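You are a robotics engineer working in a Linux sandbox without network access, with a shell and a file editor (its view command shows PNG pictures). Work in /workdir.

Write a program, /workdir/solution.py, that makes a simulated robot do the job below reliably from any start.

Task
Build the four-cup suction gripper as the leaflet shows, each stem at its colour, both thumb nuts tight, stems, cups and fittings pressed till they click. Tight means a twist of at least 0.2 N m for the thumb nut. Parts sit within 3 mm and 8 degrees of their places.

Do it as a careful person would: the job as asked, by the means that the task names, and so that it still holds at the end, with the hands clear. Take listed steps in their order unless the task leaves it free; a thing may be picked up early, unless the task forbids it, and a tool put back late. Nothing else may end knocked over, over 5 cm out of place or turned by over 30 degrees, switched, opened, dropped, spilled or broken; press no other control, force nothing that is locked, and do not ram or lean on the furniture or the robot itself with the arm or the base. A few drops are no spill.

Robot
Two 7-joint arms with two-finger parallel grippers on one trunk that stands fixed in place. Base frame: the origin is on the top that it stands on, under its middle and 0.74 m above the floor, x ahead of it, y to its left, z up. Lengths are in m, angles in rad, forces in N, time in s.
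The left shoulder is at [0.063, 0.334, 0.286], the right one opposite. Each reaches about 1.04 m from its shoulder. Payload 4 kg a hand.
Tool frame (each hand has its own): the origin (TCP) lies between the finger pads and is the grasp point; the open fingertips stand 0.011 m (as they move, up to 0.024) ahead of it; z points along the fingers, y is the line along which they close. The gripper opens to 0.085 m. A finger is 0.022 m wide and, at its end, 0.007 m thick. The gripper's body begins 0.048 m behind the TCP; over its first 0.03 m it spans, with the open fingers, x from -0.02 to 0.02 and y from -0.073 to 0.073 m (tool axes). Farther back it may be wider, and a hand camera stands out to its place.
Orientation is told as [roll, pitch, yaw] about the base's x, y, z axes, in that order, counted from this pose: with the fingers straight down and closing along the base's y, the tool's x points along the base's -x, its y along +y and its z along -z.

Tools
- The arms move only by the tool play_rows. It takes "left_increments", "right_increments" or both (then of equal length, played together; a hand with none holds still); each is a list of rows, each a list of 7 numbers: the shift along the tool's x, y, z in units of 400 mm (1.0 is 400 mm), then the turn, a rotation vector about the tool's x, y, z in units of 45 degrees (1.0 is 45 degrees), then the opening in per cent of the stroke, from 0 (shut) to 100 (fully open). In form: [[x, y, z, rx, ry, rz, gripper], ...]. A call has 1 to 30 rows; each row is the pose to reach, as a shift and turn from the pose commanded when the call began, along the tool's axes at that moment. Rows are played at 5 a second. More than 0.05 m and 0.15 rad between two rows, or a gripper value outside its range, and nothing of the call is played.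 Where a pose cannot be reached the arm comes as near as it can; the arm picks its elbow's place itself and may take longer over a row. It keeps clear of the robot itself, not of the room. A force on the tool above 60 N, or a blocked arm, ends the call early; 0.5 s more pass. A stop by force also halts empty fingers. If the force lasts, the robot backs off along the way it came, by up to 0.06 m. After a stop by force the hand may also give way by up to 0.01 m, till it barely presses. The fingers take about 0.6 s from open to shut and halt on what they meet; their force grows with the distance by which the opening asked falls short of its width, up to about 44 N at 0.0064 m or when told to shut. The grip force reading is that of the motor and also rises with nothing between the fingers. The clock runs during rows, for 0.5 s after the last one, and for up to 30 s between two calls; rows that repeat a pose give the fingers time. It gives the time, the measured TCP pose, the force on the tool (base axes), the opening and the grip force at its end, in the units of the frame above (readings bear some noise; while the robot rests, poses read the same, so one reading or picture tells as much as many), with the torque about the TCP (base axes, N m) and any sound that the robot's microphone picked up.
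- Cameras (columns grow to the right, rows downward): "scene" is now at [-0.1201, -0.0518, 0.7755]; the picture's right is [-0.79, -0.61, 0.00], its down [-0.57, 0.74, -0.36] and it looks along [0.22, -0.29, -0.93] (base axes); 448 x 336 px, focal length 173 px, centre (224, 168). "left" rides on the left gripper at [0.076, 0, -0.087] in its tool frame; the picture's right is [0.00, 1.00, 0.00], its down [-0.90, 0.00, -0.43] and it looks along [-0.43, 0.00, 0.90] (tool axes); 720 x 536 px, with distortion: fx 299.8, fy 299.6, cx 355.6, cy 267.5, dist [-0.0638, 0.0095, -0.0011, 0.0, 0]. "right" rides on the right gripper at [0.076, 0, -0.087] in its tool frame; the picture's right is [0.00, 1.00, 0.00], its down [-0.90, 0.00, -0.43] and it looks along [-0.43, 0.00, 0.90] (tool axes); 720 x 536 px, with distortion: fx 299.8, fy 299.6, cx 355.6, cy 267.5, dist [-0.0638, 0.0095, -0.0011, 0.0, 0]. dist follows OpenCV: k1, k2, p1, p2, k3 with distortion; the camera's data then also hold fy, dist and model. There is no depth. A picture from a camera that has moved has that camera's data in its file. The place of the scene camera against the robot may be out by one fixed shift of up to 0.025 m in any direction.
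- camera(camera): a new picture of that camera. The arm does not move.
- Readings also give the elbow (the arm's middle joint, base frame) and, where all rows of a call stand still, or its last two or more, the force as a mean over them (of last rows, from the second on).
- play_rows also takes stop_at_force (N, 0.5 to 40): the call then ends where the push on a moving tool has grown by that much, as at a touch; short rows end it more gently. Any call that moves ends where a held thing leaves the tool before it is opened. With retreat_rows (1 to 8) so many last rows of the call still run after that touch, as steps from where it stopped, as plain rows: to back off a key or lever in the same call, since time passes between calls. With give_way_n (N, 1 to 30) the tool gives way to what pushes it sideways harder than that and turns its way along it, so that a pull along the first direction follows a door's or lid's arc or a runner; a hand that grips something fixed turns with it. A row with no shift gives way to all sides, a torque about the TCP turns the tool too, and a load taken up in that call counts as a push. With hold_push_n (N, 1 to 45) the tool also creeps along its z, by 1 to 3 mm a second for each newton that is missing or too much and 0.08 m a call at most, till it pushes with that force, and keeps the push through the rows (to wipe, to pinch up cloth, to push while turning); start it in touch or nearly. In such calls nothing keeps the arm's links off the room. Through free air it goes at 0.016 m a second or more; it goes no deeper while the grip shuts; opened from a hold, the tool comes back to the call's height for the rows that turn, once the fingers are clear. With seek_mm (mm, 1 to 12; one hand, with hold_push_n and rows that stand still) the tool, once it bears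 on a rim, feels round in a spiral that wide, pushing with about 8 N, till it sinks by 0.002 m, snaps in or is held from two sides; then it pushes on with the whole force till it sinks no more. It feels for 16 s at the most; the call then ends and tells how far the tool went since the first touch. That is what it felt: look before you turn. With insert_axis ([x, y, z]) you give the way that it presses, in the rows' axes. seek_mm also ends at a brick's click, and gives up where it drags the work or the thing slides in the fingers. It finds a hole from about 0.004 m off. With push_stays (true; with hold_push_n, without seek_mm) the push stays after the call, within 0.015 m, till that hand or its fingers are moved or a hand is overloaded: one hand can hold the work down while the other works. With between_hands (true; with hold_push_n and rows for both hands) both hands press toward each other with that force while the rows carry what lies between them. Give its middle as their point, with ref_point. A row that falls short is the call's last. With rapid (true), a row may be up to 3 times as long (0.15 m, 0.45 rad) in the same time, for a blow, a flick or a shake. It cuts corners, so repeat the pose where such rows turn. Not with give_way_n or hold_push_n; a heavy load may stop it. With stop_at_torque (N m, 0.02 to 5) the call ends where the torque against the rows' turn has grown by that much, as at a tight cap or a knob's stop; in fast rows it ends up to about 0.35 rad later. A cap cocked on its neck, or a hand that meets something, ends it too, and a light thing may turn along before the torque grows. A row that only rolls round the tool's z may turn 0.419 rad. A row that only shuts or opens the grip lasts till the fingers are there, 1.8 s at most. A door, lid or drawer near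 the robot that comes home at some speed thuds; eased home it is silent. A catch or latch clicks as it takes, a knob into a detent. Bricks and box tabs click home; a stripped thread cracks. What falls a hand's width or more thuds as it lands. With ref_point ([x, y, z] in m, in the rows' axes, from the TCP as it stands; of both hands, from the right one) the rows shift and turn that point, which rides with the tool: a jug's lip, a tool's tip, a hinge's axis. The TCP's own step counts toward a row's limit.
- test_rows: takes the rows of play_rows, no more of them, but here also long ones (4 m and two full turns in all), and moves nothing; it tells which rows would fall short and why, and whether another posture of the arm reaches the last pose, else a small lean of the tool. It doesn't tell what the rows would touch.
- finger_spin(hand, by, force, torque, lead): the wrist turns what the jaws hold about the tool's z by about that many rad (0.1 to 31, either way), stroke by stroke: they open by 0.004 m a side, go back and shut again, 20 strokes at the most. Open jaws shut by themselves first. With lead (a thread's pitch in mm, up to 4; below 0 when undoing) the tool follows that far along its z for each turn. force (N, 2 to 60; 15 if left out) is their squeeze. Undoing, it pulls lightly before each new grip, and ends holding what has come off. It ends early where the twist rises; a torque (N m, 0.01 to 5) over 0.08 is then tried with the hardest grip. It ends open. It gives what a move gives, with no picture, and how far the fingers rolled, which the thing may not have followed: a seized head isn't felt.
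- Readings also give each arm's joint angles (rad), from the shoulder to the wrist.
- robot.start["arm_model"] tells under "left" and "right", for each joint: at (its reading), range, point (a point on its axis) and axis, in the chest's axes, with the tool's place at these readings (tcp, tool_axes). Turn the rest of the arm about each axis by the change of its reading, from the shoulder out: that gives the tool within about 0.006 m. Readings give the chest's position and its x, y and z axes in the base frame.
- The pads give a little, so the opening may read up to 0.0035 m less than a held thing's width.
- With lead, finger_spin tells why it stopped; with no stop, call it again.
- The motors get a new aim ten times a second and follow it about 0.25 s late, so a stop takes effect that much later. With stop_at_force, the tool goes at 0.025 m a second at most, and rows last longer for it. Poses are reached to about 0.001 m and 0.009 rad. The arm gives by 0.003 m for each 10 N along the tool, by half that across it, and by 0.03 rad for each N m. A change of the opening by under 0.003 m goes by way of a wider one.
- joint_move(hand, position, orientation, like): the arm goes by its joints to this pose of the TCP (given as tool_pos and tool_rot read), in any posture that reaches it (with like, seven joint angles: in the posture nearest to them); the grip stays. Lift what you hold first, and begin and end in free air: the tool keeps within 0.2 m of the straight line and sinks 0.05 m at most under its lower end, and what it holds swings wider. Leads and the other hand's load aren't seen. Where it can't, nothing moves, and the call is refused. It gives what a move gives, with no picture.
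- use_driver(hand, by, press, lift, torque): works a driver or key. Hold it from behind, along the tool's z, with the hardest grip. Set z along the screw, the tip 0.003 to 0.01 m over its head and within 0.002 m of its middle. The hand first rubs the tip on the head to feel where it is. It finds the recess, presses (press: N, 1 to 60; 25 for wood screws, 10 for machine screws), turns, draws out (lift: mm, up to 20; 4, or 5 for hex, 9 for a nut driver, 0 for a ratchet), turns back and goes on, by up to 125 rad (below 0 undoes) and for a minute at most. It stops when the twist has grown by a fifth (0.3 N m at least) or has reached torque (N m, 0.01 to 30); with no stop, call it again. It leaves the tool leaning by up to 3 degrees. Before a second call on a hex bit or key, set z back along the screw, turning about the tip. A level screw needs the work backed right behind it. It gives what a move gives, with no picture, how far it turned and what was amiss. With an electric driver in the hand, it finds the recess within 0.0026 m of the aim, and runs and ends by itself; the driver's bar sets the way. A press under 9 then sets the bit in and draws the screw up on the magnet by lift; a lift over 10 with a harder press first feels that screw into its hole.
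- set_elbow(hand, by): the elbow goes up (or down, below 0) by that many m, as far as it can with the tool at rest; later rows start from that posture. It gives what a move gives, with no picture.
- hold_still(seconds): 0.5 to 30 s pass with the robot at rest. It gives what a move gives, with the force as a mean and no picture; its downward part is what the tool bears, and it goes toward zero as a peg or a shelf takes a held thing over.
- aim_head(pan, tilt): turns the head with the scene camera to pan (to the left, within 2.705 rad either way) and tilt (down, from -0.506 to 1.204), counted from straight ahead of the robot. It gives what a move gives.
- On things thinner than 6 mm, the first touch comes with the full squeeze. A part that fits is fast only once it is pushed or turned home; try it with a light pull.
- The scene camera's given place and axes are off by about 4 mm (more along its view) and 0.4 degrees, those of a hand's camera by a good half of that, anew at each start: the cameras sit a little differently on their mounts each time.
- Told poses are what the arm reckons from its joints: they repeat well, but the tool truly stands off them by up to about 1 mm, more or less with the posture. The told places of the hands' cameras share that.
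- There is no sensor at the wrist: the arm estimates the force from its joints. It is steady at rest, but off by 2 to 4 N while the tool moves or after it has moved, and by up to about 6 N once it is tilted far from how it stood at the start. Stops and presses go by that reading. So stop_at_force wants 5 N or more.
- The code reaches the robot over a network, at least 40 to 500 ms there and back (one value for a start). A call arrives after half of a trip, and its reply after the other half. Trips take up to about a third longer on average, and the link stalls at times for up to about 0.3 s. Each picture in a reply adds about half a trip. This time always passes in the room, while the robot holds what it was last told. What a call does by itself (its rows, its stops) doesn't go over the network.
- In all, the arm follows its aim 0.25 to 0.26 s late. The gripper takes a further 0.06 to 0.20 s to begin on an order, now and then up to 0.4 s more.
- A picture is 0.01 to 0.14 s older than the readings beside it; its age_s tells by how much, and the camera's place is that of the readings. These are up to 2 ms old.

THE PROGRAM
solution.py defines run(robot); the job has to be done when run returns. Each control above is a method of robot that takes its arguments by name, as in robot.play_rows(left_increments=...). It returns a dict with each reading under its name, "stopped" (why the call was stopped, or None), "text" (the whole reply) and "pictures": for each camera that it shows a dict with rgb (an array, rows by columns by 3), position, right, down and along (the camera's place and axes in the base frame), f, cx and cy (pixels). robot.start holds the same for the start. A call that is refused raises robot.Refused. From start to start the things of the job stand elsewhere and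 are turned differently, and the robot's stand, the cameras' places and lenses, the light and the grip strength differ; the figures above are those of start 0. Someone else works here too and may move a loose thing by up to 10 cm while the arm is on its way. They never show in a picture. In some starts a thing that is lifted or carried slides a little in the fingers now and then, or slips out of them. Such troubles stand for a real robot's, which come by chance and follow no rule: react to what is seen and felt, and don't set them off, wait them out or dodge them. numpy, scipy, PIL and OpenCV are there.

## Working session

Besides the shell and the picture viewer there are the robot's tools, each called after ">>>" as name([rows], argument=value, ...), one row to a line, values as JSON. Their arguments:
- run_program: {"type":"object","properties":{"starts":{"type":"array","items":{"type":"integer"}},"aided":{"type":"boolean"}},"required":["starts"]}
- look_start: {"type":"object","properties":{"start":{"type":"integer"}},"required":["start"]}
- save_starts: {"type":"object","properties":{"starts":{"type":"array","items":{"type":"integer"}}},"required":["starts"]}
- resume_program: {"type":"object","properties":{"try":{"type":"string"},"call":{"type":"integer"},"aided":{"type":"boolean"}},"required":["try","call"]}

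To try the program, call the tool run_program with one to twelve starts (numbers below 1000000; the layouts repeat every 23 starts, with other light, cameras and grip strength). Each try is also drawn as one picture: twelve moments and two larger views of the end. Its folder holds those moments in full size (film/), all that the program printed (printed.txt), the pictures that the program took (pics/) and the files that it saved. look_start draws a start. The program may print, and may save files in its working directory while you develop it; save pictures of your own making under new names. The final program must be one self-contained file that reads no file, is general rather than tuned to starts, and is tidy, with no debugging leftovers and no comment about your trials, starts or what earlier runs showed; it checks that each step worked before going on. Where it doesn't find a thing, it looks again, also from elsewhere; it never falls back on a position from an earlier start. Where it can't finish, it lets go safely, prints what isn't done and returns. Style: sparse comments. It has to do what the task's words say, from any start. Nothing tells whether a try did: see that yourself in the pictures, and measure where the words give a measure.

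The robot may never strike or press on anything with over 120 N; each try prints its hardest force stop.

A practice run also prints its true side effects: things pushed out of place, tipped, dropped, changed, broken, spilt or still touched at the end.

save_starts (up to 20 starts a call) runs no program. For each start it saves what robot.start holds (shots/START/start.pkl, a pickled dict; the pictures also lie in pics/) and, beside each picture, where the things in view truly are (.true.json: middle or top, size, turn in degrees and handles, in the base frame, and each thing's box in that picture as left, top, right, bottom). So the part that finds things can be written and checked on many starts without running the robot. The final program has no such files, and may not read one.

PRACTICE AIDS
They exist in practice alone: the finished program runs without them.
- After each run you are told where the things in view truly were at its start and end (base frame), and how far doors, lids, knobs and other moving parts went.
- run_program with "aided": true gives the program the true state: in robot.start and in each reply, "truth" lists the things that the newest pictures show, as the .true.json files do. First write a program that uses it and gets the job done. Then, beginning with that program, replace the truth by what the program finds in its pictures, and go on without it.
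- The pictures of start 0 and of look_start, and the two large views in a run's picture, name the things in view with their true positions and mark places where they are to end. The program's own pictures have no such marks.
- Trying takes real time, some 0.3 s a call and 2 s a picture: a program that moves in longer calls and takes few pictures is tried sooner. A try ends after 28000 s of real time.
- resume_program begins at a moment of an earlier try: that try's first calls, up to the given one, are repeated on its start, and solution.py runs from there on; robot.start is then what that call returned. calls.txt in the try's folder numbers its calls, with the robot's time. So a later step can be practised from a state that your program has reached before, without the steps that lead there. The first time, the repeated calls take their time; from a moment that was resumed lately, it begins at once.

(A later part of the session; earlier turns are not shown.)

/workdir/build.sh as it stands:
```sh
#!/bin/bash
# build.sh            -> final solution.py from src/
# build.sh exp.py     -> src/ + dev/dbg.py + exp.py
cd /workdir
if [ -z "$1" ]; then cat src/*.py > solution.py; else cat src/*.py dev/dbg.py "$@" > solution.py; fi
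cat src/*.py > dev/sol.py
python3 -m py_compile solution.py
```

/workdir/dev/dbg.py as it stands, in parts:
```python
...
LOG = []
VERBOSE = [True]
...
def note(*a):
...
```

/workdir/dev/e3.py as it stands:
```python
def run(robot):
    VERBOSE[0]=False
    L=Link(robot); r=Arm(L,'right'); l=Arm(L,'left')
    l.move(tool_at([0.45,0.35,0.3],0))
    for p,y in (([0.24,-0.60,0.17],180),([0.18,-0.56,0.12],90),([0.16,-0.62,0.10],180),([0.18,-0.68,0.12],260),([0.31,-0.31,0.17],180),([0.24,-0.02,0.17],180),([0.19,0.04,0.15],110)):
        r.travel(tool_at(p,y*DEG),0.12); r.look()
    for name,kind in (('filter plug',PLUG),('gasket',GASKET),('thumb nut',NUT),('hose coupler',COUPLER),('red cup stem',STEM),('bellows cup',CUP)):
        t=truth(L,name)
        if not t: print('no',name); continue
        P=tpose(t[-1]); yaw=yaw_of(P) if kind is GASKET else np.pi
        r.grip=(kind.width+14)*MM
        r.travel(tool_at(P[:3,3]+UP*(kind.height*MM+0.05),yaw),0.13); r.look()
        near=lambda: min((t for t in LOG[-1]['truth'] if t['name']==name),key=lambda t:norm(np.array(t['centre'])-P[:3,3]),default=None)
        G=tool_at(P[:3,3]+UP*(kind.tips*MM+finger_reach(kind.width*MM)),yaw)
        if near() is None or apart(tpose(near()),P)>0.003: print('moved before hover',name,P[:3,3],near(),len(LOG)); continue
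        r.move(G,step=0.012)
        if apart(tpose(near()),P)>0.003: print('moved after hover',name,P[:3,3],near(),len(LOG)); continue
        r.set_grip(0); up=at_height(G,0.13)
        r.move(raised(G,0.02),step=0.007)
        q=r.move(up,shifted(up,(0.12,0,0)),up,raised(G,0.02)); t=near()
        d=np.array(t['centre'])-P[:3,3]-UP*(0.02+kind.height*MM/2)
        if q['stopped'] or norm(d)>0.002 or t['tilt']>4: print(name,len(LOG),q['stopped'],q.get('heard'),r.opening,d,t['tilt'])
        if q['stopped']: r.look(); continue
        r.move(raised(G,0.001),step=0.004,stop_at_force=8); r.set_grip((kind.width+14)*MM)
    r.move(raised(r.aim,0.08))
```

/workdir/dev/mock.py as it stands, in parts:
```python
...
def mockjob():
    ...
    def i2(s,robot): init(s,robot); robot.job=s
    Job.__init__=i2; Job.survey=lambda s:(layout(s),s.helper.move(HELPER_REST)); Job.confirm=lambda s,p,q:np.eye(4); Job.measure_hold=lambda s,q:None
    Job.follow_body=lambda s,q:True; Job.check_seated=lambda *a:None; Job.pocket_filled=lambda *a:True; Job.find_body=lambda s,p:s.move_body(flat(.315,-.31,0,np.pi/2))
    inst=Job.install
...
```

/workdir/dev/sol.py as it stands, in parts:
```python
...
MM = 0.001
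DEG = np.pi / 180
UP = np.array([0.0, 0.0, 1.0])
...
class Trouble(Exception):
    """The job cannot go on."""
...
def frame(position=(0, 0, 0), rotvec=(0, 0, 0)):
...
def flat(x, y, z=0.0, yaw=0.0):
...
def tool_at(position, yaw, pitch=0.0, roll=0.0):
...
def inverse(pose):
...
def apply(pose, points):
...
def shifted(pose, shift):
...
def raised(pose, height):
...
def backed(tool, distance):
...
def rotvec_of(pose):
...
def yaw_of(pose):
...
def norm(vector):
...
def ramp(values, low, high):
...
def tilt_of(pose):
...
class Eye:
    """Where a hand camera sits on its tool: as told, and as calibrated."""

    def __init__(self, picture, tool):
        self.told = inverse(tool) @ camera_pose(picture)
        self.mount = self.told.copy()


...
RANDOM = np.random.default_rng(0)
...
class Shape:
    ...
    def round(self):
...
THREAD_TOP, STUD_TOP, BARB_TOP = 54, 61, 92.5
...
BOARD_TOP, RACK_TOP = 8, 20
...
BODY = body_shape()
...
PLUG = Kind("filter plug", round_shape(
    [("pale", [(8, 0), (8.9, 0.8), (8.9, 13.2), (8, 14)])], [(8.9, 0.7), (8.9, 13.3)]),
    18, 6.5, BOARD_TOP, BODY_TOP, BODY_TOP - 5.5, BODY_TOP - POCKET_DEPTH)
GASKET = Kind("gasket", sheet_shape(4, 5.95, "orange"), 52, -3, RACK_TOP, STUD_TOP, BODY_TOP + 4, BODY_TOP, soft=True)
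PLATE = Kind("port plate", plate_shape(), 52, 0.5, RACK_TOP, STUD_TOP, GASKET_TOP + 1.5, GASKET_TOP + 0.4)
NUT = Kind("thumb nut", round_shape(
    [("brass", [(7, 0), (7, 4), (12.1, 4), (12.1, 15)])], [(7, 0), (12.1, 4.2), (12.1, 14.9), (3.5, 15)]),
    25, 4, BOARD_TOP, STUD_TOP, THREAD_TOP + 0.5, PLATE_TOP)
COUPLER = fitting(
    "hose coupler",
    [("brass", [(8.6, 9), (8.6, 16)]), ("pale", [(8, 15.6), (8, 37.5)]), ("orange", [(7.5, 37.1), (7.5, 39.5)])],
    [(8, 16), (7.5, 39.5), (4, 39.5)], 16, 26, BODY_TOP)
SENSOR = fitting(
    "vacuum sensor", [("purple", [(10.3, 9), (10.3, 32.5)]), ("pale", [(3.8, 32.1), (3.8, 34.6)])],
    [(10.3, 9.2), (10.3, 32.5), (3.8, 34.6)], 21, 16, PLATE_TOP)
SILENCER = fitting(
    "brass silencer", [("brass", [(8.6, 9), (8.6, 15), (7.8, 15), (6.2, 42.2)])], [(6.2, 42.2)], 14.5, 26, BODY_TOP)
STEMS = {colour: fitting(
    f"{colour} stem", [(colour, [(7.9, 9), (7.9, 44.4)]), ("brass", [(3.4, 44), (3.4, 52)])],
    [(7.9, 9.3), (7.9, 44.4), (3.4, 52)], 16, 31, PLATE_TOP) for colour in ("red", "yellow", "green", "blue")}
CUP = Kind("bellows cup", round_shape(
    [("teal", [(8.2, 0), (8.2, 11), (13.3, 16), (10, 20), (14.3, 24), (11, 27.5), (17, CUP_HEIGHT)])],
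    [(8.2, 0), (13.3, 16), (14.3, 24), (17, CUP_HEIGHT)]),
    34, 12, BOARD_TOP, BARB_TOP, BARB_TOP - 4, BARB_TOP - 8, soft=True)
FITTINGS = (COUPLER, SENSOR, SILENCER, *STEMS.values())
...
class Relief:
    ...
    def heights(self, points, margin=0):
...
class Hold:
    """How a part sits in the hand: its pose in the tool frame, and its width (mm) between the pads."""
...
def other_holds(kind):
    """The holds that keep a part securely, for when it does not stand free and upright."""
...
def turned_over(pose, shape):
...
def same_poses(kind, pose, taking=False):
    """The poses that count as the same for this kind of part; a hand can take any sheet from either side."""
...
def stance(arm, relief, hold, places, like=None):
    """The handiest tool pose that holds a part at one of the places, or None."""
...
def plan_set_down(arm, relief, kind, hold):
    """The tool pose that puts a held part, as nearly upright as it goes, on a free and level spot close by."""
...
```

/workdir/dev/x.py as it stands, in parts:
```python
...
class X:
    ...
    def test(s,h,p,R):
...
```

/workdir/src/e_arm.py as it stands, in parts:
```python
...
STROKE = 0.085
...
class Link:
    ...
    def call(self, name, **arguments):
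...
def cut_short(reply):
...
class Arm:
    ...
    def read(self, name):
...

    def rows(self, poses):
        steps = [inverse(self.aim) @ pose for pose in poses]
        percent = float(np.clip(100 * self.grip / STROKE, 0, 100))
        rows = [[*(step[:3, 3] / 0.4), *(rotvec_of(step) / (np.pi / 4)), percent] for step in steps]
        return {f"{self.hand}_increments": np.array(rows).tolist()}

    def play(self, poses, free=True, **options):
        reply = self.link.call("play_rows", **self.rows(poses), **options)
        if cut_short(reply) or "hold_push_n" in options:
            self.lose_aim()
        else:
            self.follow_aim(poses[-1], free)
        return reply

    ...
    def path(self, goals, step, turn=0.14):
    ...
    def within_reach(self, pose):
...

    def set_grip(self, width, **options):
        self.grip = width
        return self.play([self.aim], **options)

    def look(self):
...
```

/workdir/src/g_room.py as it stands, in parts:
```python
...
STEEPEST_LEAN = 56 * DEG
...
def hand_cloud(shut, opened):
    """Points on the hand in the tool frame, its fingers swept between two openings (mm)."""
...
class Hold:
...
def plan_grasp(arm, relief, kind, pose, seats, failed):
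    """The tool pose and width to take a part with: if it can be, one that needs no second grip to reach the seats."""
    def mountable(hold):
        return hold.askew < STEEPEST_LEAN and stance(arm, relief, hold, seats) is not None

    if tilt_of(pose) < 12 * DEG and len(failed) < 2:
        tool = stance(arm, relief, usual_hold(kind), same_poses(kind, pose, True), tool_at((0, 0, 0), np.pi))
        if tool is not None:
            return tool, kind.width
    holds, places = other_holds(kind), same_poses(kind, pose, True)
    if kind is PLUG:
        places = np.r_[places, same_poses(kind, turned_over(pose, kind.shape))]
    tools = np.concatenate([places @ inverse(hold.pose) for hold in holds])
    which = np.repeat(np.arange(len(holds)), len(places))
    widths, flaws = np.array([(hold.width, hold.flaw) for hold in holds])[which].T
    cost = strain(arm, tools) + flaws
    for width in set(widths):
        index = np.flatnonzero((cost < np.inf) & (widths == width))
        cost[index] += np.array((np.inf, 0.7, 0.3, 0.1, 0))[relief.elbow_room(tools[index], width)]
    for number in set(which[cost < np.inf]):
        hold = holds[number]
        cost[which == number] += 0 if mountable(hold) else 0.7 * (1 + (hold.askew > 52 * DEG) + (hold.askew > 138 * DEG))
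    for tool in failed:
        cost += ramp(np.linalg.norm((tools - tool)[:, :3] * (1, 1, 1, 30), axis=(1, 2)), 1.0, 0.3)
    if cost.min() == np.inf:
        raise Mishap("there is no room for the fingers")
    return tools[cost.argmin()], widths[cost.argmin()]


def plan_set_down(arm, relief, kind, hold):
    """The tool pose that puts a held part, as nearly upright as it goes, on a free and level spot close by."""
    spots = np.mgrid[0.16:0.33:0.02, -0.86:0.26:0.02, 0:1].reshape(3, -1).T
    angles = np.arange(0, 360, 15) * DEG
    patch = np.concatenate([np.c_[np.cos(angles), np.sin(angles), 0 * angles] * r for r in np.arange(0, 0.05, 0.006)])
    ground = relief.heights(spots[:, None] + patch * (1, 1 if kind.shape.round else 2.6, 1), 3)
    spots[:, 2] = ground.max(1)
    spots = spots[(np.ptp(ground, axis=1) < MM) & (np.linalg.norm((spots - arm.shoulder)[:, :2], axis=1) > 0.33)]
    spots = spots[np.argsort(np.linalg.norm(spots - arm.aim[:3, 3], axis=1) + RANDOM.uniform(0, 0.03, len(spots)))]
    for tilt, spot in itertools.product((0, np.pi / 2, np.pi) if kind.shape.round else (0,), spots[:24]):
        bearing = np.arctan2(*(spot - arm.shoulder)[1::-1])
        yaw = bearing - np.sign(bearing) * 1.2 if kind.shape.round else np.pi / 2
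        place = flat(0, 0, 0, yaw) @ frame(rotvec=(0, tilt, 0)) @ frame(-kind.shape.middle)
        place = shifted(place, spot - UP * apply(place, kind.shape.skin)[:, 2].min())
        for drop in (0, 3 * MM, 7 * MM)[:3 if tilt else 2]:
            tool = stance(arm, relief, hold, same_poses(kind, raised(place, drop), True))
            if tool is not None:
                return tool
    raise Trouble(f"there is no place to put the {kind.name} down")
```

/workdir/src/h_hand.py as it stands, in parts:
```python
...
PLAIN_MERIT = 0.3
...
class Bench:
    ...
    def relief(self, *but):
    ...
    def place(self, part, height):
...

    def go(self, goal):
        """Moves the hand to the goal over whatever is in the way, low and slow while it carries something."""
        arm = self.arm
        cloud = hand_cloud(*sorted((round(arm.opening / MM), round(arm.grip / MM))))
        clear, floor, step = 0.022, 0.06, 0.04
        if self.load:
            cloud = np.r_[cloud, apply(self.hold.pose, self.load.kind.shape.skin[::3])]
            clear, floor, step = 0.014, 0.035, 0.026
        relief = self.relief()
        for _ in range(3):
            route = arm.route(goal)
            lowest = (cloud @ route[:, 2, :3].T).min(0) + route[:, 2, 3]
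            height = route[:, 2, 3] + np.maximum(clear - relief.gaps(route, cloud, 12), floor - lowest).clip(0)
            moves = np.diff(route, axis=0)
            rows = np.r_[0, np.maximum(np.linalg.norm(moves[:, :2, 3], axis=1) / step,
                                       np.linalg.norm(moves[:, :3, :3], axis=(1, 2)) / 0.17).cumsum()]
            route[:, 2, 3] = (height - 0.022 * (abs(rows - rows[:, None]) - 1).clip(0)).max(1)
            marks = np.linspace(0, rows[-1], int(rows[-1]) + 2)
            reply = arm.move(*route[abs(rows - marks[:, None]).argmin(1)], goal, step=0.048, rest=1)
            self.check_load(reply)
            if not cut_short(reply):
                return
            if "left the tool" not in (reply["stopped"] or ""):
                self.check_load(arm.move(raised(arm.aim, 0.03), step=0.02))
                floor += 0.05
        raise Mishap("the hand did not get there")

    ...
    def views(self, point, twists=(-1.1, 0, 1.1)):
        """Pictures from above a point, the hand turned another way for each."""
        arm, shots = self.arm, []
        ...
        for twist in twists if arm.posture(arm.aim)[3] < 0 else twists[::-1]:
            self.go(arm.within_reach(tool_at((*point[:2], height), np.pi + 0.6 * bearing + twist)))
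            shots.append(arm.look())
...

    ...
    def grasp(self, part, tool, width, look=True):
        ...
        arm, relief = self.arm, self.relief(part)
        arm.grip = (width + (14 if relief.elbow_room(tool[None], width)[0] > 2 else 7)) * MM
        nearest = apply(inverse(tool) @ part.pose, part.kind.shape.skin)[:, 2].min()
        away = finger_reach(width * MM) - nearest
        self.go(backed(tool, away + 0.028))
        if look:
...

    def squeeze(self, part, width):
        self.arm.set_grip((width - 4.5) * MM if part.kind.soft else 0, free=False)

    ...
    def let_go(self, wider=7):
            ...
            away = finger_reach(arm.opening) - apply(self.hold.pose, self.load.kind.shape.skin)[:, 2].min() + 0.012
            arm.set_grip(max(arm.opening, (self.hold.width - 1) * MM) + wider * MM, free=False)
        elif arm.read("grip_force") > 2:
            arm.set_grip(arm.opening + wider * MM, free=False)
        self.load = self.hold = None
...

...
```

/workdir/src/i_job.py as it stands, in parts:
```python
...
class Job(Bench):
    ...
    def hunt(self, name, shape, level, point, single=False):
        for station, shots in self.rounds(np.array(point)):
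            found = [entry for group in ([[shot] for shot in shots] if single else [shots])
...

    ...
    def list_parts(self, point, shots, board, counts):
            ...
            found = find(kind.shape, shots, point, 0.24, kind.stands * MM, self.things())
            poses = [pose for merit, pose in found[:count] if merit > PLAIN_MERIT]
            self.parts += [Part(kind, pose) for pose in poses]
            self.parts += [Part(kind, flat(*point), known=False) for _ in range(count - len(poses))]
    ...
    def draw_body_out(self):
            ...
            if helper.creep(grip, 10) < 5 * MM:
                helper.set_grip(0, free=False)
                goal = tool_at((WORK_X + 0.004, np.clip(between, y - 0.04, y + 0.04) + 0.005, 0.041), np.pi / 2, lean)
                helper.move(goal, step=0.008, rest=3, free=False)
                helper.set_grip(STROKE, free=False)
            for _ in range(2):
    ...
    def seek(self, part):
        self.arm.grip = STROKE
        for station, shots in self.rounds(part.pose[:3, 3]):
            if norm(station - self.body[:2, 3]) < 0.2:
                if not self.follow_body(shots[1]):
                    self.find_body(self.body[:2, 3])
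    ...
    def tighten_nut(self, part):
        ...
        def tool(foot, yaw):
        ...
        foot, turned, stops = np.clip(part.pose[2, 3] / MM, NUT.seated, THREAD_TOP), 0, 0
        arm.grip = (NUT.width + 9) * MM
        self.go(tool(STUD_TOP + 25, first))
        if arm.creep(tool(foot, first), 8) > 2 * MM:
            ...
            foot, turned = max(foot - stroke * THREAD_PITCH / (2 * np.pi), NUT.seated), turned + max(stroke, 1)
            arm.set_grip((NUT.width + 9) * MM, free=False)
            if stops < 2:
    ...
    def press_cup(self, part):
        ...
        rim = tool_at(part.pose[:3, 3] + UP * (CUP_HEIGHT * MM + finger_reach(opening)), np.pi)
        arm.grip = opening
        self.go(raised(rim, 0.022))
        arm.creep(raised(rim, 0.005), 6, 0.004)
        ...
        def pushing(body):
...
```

```bash
cd /workdir && df -h . /tmp | tail -2; ls runs/019_start24/pics | head -8 | tr '\n' ' '; ls runs/019_start24/pics/*.png | wc -l; ls runs/019_start24/my | wc -l; ls runs/008_start8/pics/*.png | wc -l; ls runs/008_start8/my | wc -l; du -sh runs/008_start8/*; python3 -c "
import cv2;a=cv2.imread('runs/019_start24/pics/004_right.png');b=cv2.imread('runs/019_start24/my/0004.png');print(abs(a.astype(int)-b).max())"
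cat > dev/hooks.py <<'E'
VERBOSE[0]=False
import builtins as _b, traceback as _tb, time as _time
def print(*a):
    _b.print(f'#{len(LOG)}',*a); note('!!',*a)
def _p(P): return f"{(P[:3,3]*1000).round(1).tolist()} tilt {tilt_of(P)/DEG:.0f} ax {P[:3,2].round(2).tolist()} yaw {yaw_of(P)/DEG:.1f}"
_M=[]
_fit0,_merit0,_find0,_plan0=fit,merit_of,find,plan_grasp
def fit(*a,**k):
    v,s=_fit0(*a,**k); _M.append(f"fit {s:.2f} {(v*1000).round(1).tolist()}"); return v,s
def merit_of(*a,**k):
    m=_merit0(*a,**k); _M[-1]=f"merit {m:.2f}"; return m
def find(shape,*a,**k):
    n=len(_M); t=_time.process_time(); o=_find0(shape,*a,**k); del _M[n:]
    note('find',next((q.name for q in (PLUG,NUT,CUP,GASKET,PLATE,*FITTINGS) if q.shape is shape),'body' if shape is BODY else 'board'),f'{_time.process_time()-t:.0f}s',[(round(float(m),2),(p[:3,3]*1000).round().astype(int).tolist(),round(tilt_of(p)/DEG)) for m,p in o[:5]]); return o
def plan_grasp(*a):
    t,w=_plan0(*a); note('grasp',_p(t),w); return t,w
def _hook(cls,name,tell,before=None):
    f=getattr(cls,name)
    def g(s,*a,**k):
        n=len(_M); r='EXC'
        if before: note(name,before(s,*a))
        try: r=f(s,*a,**k); return r
        finally:
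            try:
                if tell: note(name,tell(s,r,*a),'|',' ; '.join(_M[n:][-7:]))
            except Exception as e: note(name,'hook failed',e)
            del _M[n:]
    setattr(cls,name,g)
def _dump(s):
    _pk.dump((s.arm.eye.told,s.arm.eye.mount),open('eye_right.pkl','wb'))
    with open('world.pkl','ab') as f: _pk.dump(dict(n=len(LOG),body=s.body,home=s.body_home,boards=[p for _,p in s.boards],sounds=list(s.link.sounds),colours=getattr(s,'colours',None),hold=s.hold and (s.hold.pose,s.hold.width),load=s.load and s.parts.index(s.load),parts=[(p.kind.name,p.pose,p.known,p.standing,p.port,p.mounted) for p in s.parts]),f)
    return ''
_hook(Job,'calibrate',lambda s,r:_dump(s))
_hook(Job,'install',None,lambda s,k,port,f:f'======== {k.name} {port}'+_dump(s))
_hook(Job,'confirm',lambda s,r,p,q:_p(p.pose))
_hook(Job,'measure_hold',lambda s,r,*a:_p(s.hold.pose),lambda s,*a:_p(s.hold.pose)+_dump(s))
_hook(Job,'follow_body',lambda s,r,*a:f'{r} {_p(s.body)}')
_hook(Job,'find_body',lambda s,r,*a:_p(s.body))
_hook(Job,'check_seated',lambda s,r,*a:r)
_hook(Job,'spot',lambda s,r,p,*a:f'{r} {_p(p.pose)} standing {p.standing}',lambda s,*a:_dump(s))
_hook(Job,'pocket_filled',lambda s,r,u,q:f'{u} {r}')
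_run0=run
def run(robot):
    try: _run0(robot)
    except Exception: print(_tb.format_exc())
E
./build.sh dev/hooks.py
```

```text
/dev/vda        252G  1.8G   80G   3% /
/dev/vda        252G  1.8G   80G   3% /
000_left.json 000_left.png 000_right.json 000_right.png 000_scene.json 000_scene.png 005_right.json 005_right.png 16
13
48
45
4.0K	runs/008_start8/calls.txt
2.4M	runs/008_start8/film
1.3M	runs/008_start8/film.png
440K	runs/008_start8/log.pkl
21M	runs/008_start8/my
21M	runs/008_start8/pics
4.0K	runs/008_start8/printed.txt
12K	runs/008_start8/solution.py
8.0K	runs/008_start8/trace.txt[ WARN:0@0.006] global loadsave.cpp:275 findDecoder imread_('runs/019_start24/pics/004_right.png'): can't open/read file: check file path/integrity
Traceback (most recent call last):
  File "<string>", line 2, in <module>
    import cv2;a=cv2.imread('runs/019_start24/pics/004_right.png');b=cv2.imread('runs/019_start24/my/0004.png');print(abs(a.astype(int)-b).max())
                                                                                                                          ^^^^^^^^
AttributeError: 'NoneType' object has no attribute 'astype'
```

```bash
cd /workdir && cat > dev/ed.py <<'E'
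def ed(path,*pairs):
    p='/workdir/'+path; s=open(p).read()
    for a,b in zip(pairs[::2],pairs[1::2]):
        assert s.count(a)==1,(path,s.count(a),a[:70]); s=s.replace(a,b)
    open(p,'w').write(s)
def swap(path,start,end,new):
    p='/workdir/'+path; s=open(p).read(); a=s.index(start); b=s.index(end,a+1) if end else len(s)
    open(p,'w').write(s[:a]+new+s[b:])
E
PYTHONPATH=dev python3 - <<'E'
from ed import *
swap('src/e_arm.py','    def rows(','        if cut_short(reply) or "hold','''    def play(self, poses, free=True, grip=None, **options):
        """One row for each pose; a new grip sets in once the hand is under way."""
        rows = []
        for number, pose in enumerate(poses):
            if grip is not None and number == min(3, len(poses) - 1):
                self.grip = grip
            step = inverse(self.aim) @ pose
            rows.append([*(step[:3, 3] / 0.4), *(rotvec_of(step) / (np.pi / 4)), 100 * ramp(self.grip, 0, STROKE)])
        reply = self.link.call("play_rows", **{f"{self.hand}_increments": np.array(rows).tolist()}, **options)
''')
ed('src/e_arm.py','''    def set_grip(self, width, **options):
        self.grip = width
        return self.play([self.aim], **options)''','''    def set_grip(self, width):
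        return self.play([self.aim], free=False, grip=width)''')
ed('src/h_hand.py','def go(self, goal):','def go(self, goal, grip=None):',
'round(arm.grip / MM))))','round((grip or arm.opening) / MM))))',
'goal, step=0.048, rest=1)','goal, step=0.048, rest=1, grip=grip)',
'np.pi + 0.6 * bearing + twist)))','np.pi + 0.6 * bearing + twist)), None if self.load else STROKE)',
'arm.grip = (width + (14','opening = (width + (14',
'self.go(backed(tool, away + 0.028))','self.go(backed(tool, away + 0.028), opening)',
'else 0, free=False)','else 0)','(self.hold.width - 1) * MM) + wider * MM, free=False)','(self.hold.width - 1) * MM) + wider * MM)','arm.opening + wider * MM, free=False)','arm.opening + wider * MM)')
ed('src/i_job.py','set_grip(0, free=False)','set_grip(0)','set_grip(STROKE, free=False)','set_grip(STROKE)',
'''        self.arm.grip = STROKE
        for station''','''        for station''',
'''        self.arm.grip = STROKE
        self.go(self.arm.within_reach(tool_at(top + UP * 0.085, np.pi if part.kind.shape.round else np.pi / 2)))
        shot = self.arm.look()
        return shot''','''        self.go(self.arm.within_reach(tool_at(top + UP * 0.085, np.pi if part.kind.shape.round else np.pi / 2)), STROKE)
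        return self.arm.look()''',
'''        arm.grip = (NUT.width + 9) * MM
        self.go(tool(STUD_TOP + 25, first))''','''        self.go(tool(STUD_TOP + 25, first), (NUT.width + 9) * MM)''',
'(NUT.width + 9) * MM, free=False)','(NUT.width + 9) * MM)',
'''        arm.grip = opening
        self.go(raised(rim, 0.022))''','''        self.go(raised(rim, 0.022), opening)''',
'''        arm.grip = STROKE
        self.go(shifted(pushing(self.body), (0.012, 0, 0.03)))''','''        self.go(shifted(pushing(self.body), (0.012, 0, 0.03)), STROKE)''',
'''            poses = [pose for merit, pose in found[:count] if merit > PLAIN_MERIT]
''','''            relief = self.relief()
            poses = [pose for merit, pose in found if merit > PLAIN_MERIT and not relief.heights(pose[:3, 3])][:count]
''')
E
./build.sh dev/hooks.py && python3 dev/mock.py | tail -2; cat > /tmp/t3.py <<'E'
import sys,time; sys.path.insert(0,'/workdir/dev')
from mock import *
rng=np.random.default_rng(int(sys.argv[1]))
for kind,port in ((PLUG,96),(NUT,64),(COUPLER,-128),(SENSOR,0),(SILENCER,128),(STEMS['green'],32),(CUP,32)):
  t=time.time(); print(kind.name,len(other_holds(kind)),'holds %.1fs'%(time.time()-t))
  for trial in range(4):
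    r,j=mockjob(); j.body=flat(.315,-.31,0,np.pi/2); part=next(p for p in j.parts if p.kind is kind); part.port=port; rel=j.relief(part)
    tilt=[0,90,90,180][trial]*DEG
    while True:
        P=flat(rng.uniform(.15,.36) if trial else rng.uniform(.16,.24),rng.uniform(-.5,.1) if trial else -.3,0,rng.uniform(0,6.3))@frame(rotvec=(0,tilt,0))@frame(-kind.shape.middle); pts=apply(P,kind.shape.skin); h=rel.heights(pts)
        if np.ptp(h)<1e-3: P=raised(P,h[0]-pts[:,2].min()); break
    seats=same_poses(kind,j.place(part,kind.lowered)); out=f'  {P[:3,3].round(2)} ax{P[:3,2].round(1)}:'; t=time.time()
    for k in range(5):
        try: tool,w=plan_grasp(j.arm,rel,kind,P,seats,[])
        except Mishap as e: out+=' NOGRASP'; break
        H=inverse(tool)@P
        if kind is PLUG and H[2,2]>.1: H=turned_over(H,PLUG.shape)
        hold=Hold(H,w); out+=f' [lean {180-tilt_of(tool)/DEG:.0f} a {hold.askew/DEG:.0f} w {w:.0f}]'; j.arm.aim=tool
        s=stance(j.arm,rel,hold,seats)
        if s is not None: out+=' mount'; break
        try: d=plan_set_down(j.arm,rel,kind,hold)
        except Trouble: out+=' NOPLACE'; break
        P=d@H; pts=apply(P,kind.shape.skin); P=raised(P,rel.heights(pts).max()-pts[:,2].min()); out+=f' down{P[:2,3].round(2)} t{tilt_of(P)/DEG:.0f}'
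    print(out,'%.0fs'%(time.time()-t))
E
python3 /tmp/t3.py 1
```

```text
The gripper is built.
743.1000000000112 440
filter plug 3110 holds 0.3s
  [ 0.2 -0.3  0. ] ax[0. 0. 1.]: [lean 20 a 20 w 18] mount 1s
  [ 0.24 -0.01  0.02] ax[-0.8  0.5  0. ]: [lean 20 a 70 w 18] down[0.23 0.2 ] t90 [lean 40 a 50 w 18] down[0.25 0.2 ] t90 [lean 40 a 50 w 18] down[0.23 0.2 ] t90 [lean 40 a 50 w 18] down[0.25 0.2 ] t90 [lean 40 a 50 w 18] down[0.25 0.22] t90 4s
  [ 0.21 -0.23  0.01] ax[0.7 0.7 0. ]: [lean 40 a 50 w 18] down[0.23 0.2 ] t90 [lean 40 a 50 w 18] down[0.21 0.2 ] t90 [lean 40 a 50 w 18] down[0.21 0.22] t90 [lean 40 a 50 w 18] down[0.23 0.2 ] t90 [lean 40 a 50 w 18] down[0.25 0.22] t90 4s
  [ 0.23 -0.38  0.01] ax[-0.  0. -1.]: [lean 20 a 20 w 18] mount 1s
thumb nut 2814 holds 0.3s
  [ 0.22 -0.3   0.  ] ax[0. 0. 1.]: [lean 20 a 20 w 24] mount 0s
  [0.16 0.02 0.02] ax[ 0.7 -0.8  0. ]: [lean 15 a 90 w 15] down[0.17 0.2 ] t90 [lean 40 a 50 w 24] mount 1s
  [ 0.15 -0.11  0.02] ax[-0.2 -1.   0. ]: [lean 15 a 90 w 15] down[0.17 0.2 ] t90 [lean 40 a 50 w 24] mount 1s
  [ 0.33 -0.33  0.05] ax[ 0.  0. -1.]: [lean 50 a 130 w 24] down[ 0.29 -0.82] t90 [lean 40 a 50 w 24] mount 1s
hose coupler 3501 holds 0.4s
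  [ 0.21 -0.3   0.  ] ax[0. 0. 1.]: [lean 20 a 20 w 16] mount 1s
  [ 0.14 -0.09  0.02] ax[ 0.9 -0.5  0. ]: NOGRASP 0s
  [ 0.19 -0.29  0.01] ax[-0.4  0.9  0. ]: [lean 40 a 50 w 16] mount 0s
  [ 0.15 -0.34  0.04] ax[-0.  0. -1.]: [lean 50 a 130 w 17] down[ 0.2  -0.82] t90 [lean 40 a 50 w 16] mount 1s
vacuum sensor 3832 holds 0.4s
  [ 0.17 -0.3   0.  ] ax[0. 0. 1.]: [lean 30 a 30 w 21] mount 1s
  [ 0.24 -0.05  0.02] ax[-0.6 -0.8  0. ]: [lean 0 a 90 w 21] down[0.22 0.2 ] t90 [lean 40 a 50 w 21] mount 1s
  [ 0.34 -0.29  0.04] ax[-1.  -0.3  0. ]: [lean 0 a 90 w 21] down[0.24 0.2 ] t90 [lean 40 a 50 w 21] mount 1s
  [ 0.2  -0.46  0.03] ax[-0.  0. -1.]: [lean 50 a 130 w 21] down[ 0.26 -0.82] t90 [lean 40 a 50 w 21] mount 1s
brass silencer 3312 holds 0.3s
  [ 0.22 -0.3   0.  ] ax[0. 0. 1.]: [lean 20 a 20 w 15] mount 1s
  [ 0.2  -0.28  0.01] ax[-0.9  0.5  0. ]: [lean 30 a 120 w 15] down[0.16 0.2 ] t90 [lean 50 a 40 w 15] mount 1s
  [ 0.2  -0.35  0.01] ax[-0.4  0.9  0. ]: [lean 50 a 40 w 14] mount 0s
  [ 0.22 -0.15  0.04] ax[ 0. -0. -1.]: [lean 50 a 130 w 17] down[0.2 0.2] t90 [lean 50 a 40 w 15] mount 1s
green stem 4404 holds 0.4s
  [ 0.22 -0.3   0.  ] ax[0. 0. 1.]: [lean 20 a 20 w 16] mount 2s
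  [ 0.33 -0.4   0.04] ax[-0.1 -1.   0. ]: [lean 40 a 50 w 16] mount 1s
  [ 0.19 -0.29  0.01] ax[0.1 1.  0. ]: [lean 40 a 50 w 16] mount 0s
  [ 0.33 -0.27  0.09] ax[ 0. -0. -1.]: [lean 50 a 130 w 16] down[0.27 0.2 ] t90 [lean 40 a 50 w 16] mount 3s
bellows cup 1867 holds 0.3s
  [ 0.21 -0.3   0.  ] ax[0. 0. 1.]: [lean 20 a 20 w 34] mount 1s
  [ 0.25 -0.27  0.02] ax[-1. -0.  0.]: [lean 20 a 110 w 34] down[0.22 0.2 ] t90 [lean 40 a 50 w 34] mount 1s
  [ 0.14 -0.2   0.02] ax[ 1.  -0.2  0. ]: [lean 40 a 50 w 34] mount 0s
  [ 0.16 -0.23  0.03] ax[-0.  0. -1.]: [lean 50 a 130 w 16] down[0.2 0.2] t90 [lean 40 a 50 w 34] mount 1s
```

```bash
cd /workdir && PYTHONPATH=dev python3 - <<'E'
from ed import *
ed('src/g_room.py','''    def mountable(hold):
        return hold.askew < STEEPEST_LEAN and stance(arm, relief, hold, seats) is not None
''','''    def more_grips(hold):
        if hold.askew > STEEPEST_LEAN:
            return 2 if hold.askew < 138 * DEG else 3
        if stance(arm, relief, hold, seats) is not None:
            return 0
        return 1 if apply(inverse(hold.pose), hand_cloud(hold.width, hold.width + 7))[:, 2].min() > -2.5 * MM else 2
''','0 if mountable(hold) else 0.7 * (1 + (hold.askew > 52 * DEG) + (hold.askew > 138 * DEG))','0.7 * more_grips(holds[number])','''        hold = holds[number]
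''','')
swap('src/g_room.py','def plan_set_down(',None,'''def free_spots(arm, relief, size):
    """Level patches of this half size that the hand can reach from all sides, nearest first."""
    spots = np.mgrid[0.16:0.33:0.01, -0.86:0.26:0.01, 0:1].reshape(3, -1).T
    patch = np.mgrid[-size[0]:size[0]:0.006, -size[1]:size[1]:0.006, 0:1].reshape(3, -1).T
    ground = relief.heights(spots[:, None] + patch, 3)
    spots[:, 2] = ground.max(1)
    spots = spots[(np.ptp(ground, axis=1) < MM) & (np.linalg.norm((spots - arm.shoulder)[:, :2], axis=1) > 0.3)
                  & (spots[:, 2] < RACK_TOP * MM)]
    return spots[np.argsort(np.linalg.norm(spots - arm.aim[:3, 3], axis=1) + RANDOM.uniform(0, 0.04, len(spots)))]


def plan_set_down(arm, relief, kind, hold):
    """The tool pose that puts a held part down close by, as nearly upright as it goes."""
    shape = kind.shape
    for tilt in (0, np.pi / 2, np.pi) if shape.round else (0,):
        size = (0.04, 0.12) if not shape.round else (0.038, 0.038) if tilt else (0.026, 0.026)
        for spot in free_spots(arm, relief, size)[:120:3]:
            bearing = np.arctan2(*(spot - arm.shoulder)[1::-1])
            yaw = bearing - np.sign(bearing) * 1.2 if shape.round else np.pi / 2
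            place = flat(0, 0, 0, yaw) @ frame(rotvec=(0, tilt, 0)) @ frame(-shape.middle)
            place = shifted(place, spot - UP * apply(place, shape.skin)[:, 2].min())
            for drop in (0, 3 * MM, 7 * MM)[:3 if tilt else 2]:
                tool = stance(arm, relief, hold, same_poses(kind, raised(place, drop), True))
                if tool is not None:
                    return tool
    raise Trouble(f"there is no place to put the {kind.name} down")
''')
E
./build.sh dev/hooks.py && python3 /tmp/t3.py 2 | cut -c1-170 | head -16; python3 dev/mock.py | tail -1
```

```text
filter plug 3110 holds 0.3s
  [ 0.18 -0.3   0.  ] ax[0. 0. 1.]: [lean 30 a 30 w 18] mount 1s
  [ 0.3  -0.39  0.04] ax[0.9 0.3 0. ]: [lean 0 a 90 w 18] down[ 0.3  -0.79] t90 [lean 0 a 90 w 18] down[ 0.29 -0.79] t90 [lean 0 a 90 w 18] down[ 0.29 -0.79] t90 [lean 0 
  [ 0.18 -0.23  0.01] ax[-0.5 -0.9  0. ]: [lean 40 a 50 w 18] down[ 0.3  -0.58] t0 [lean 0 a 0 w 18] mount 0s
  [ 0.24 -0.12  0.02] ax[ 0. -0. -1.]: [lean 0 a 0 w 18] mount 1s
thumb nut 2814 holds 0.3s
  [ 0.21 -0.3   0.  ] ax[0. 0. 1.]: [lean 20 a 20 w 24] mount 1s
  [ 0.2  -0.29  0.01] ax[-1.  -0.1  0. ]: [lean 20 a 110 w 24] down[ 0.26 -0.64] t90 [lean 40 a 50 w 24] mount 1s
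  [ 0.34 -0.04  0.01] ax[-0.4  0.9  0. ]: [lean 42 a 50 w 24] mount 0s
  [ 0.17 -0.44  0.02] ax[ 0.  0. -1.]: [lean 50 a 130 w 24] down[ 0.28 -0.64] t90 [lean 40 a 50 w 24] mount 1s
hose coupler 3501 holds 0.4s
  [ 0.23 -0.3   0.  ] ax[0. 0. 1.]: [lean 20 a 20 w 16] mount 1s
  [ 0.33 -0.18  0.04] ax[-0.3 -0.9  0. ]: [lean 0 a 90 w 17] down[0.3  0.18] t90 [lean 40 a 50 w 16] mount 1s
  [ 0.22 -0.21  0.01] ax[0.2 1.  0. ]: [lean 40 a 50 w 16] mount 0s
  [ 0.17 -0.48  0.04] ax[-0. -0. -1.]: [lean 50 a 130 w 17] down[ 0.22 -0.79] t90 [lean 40 a 50 w 16] mount 1s
vacuum sensor 3832 holds 0.4s
743.1000000000112 440
```

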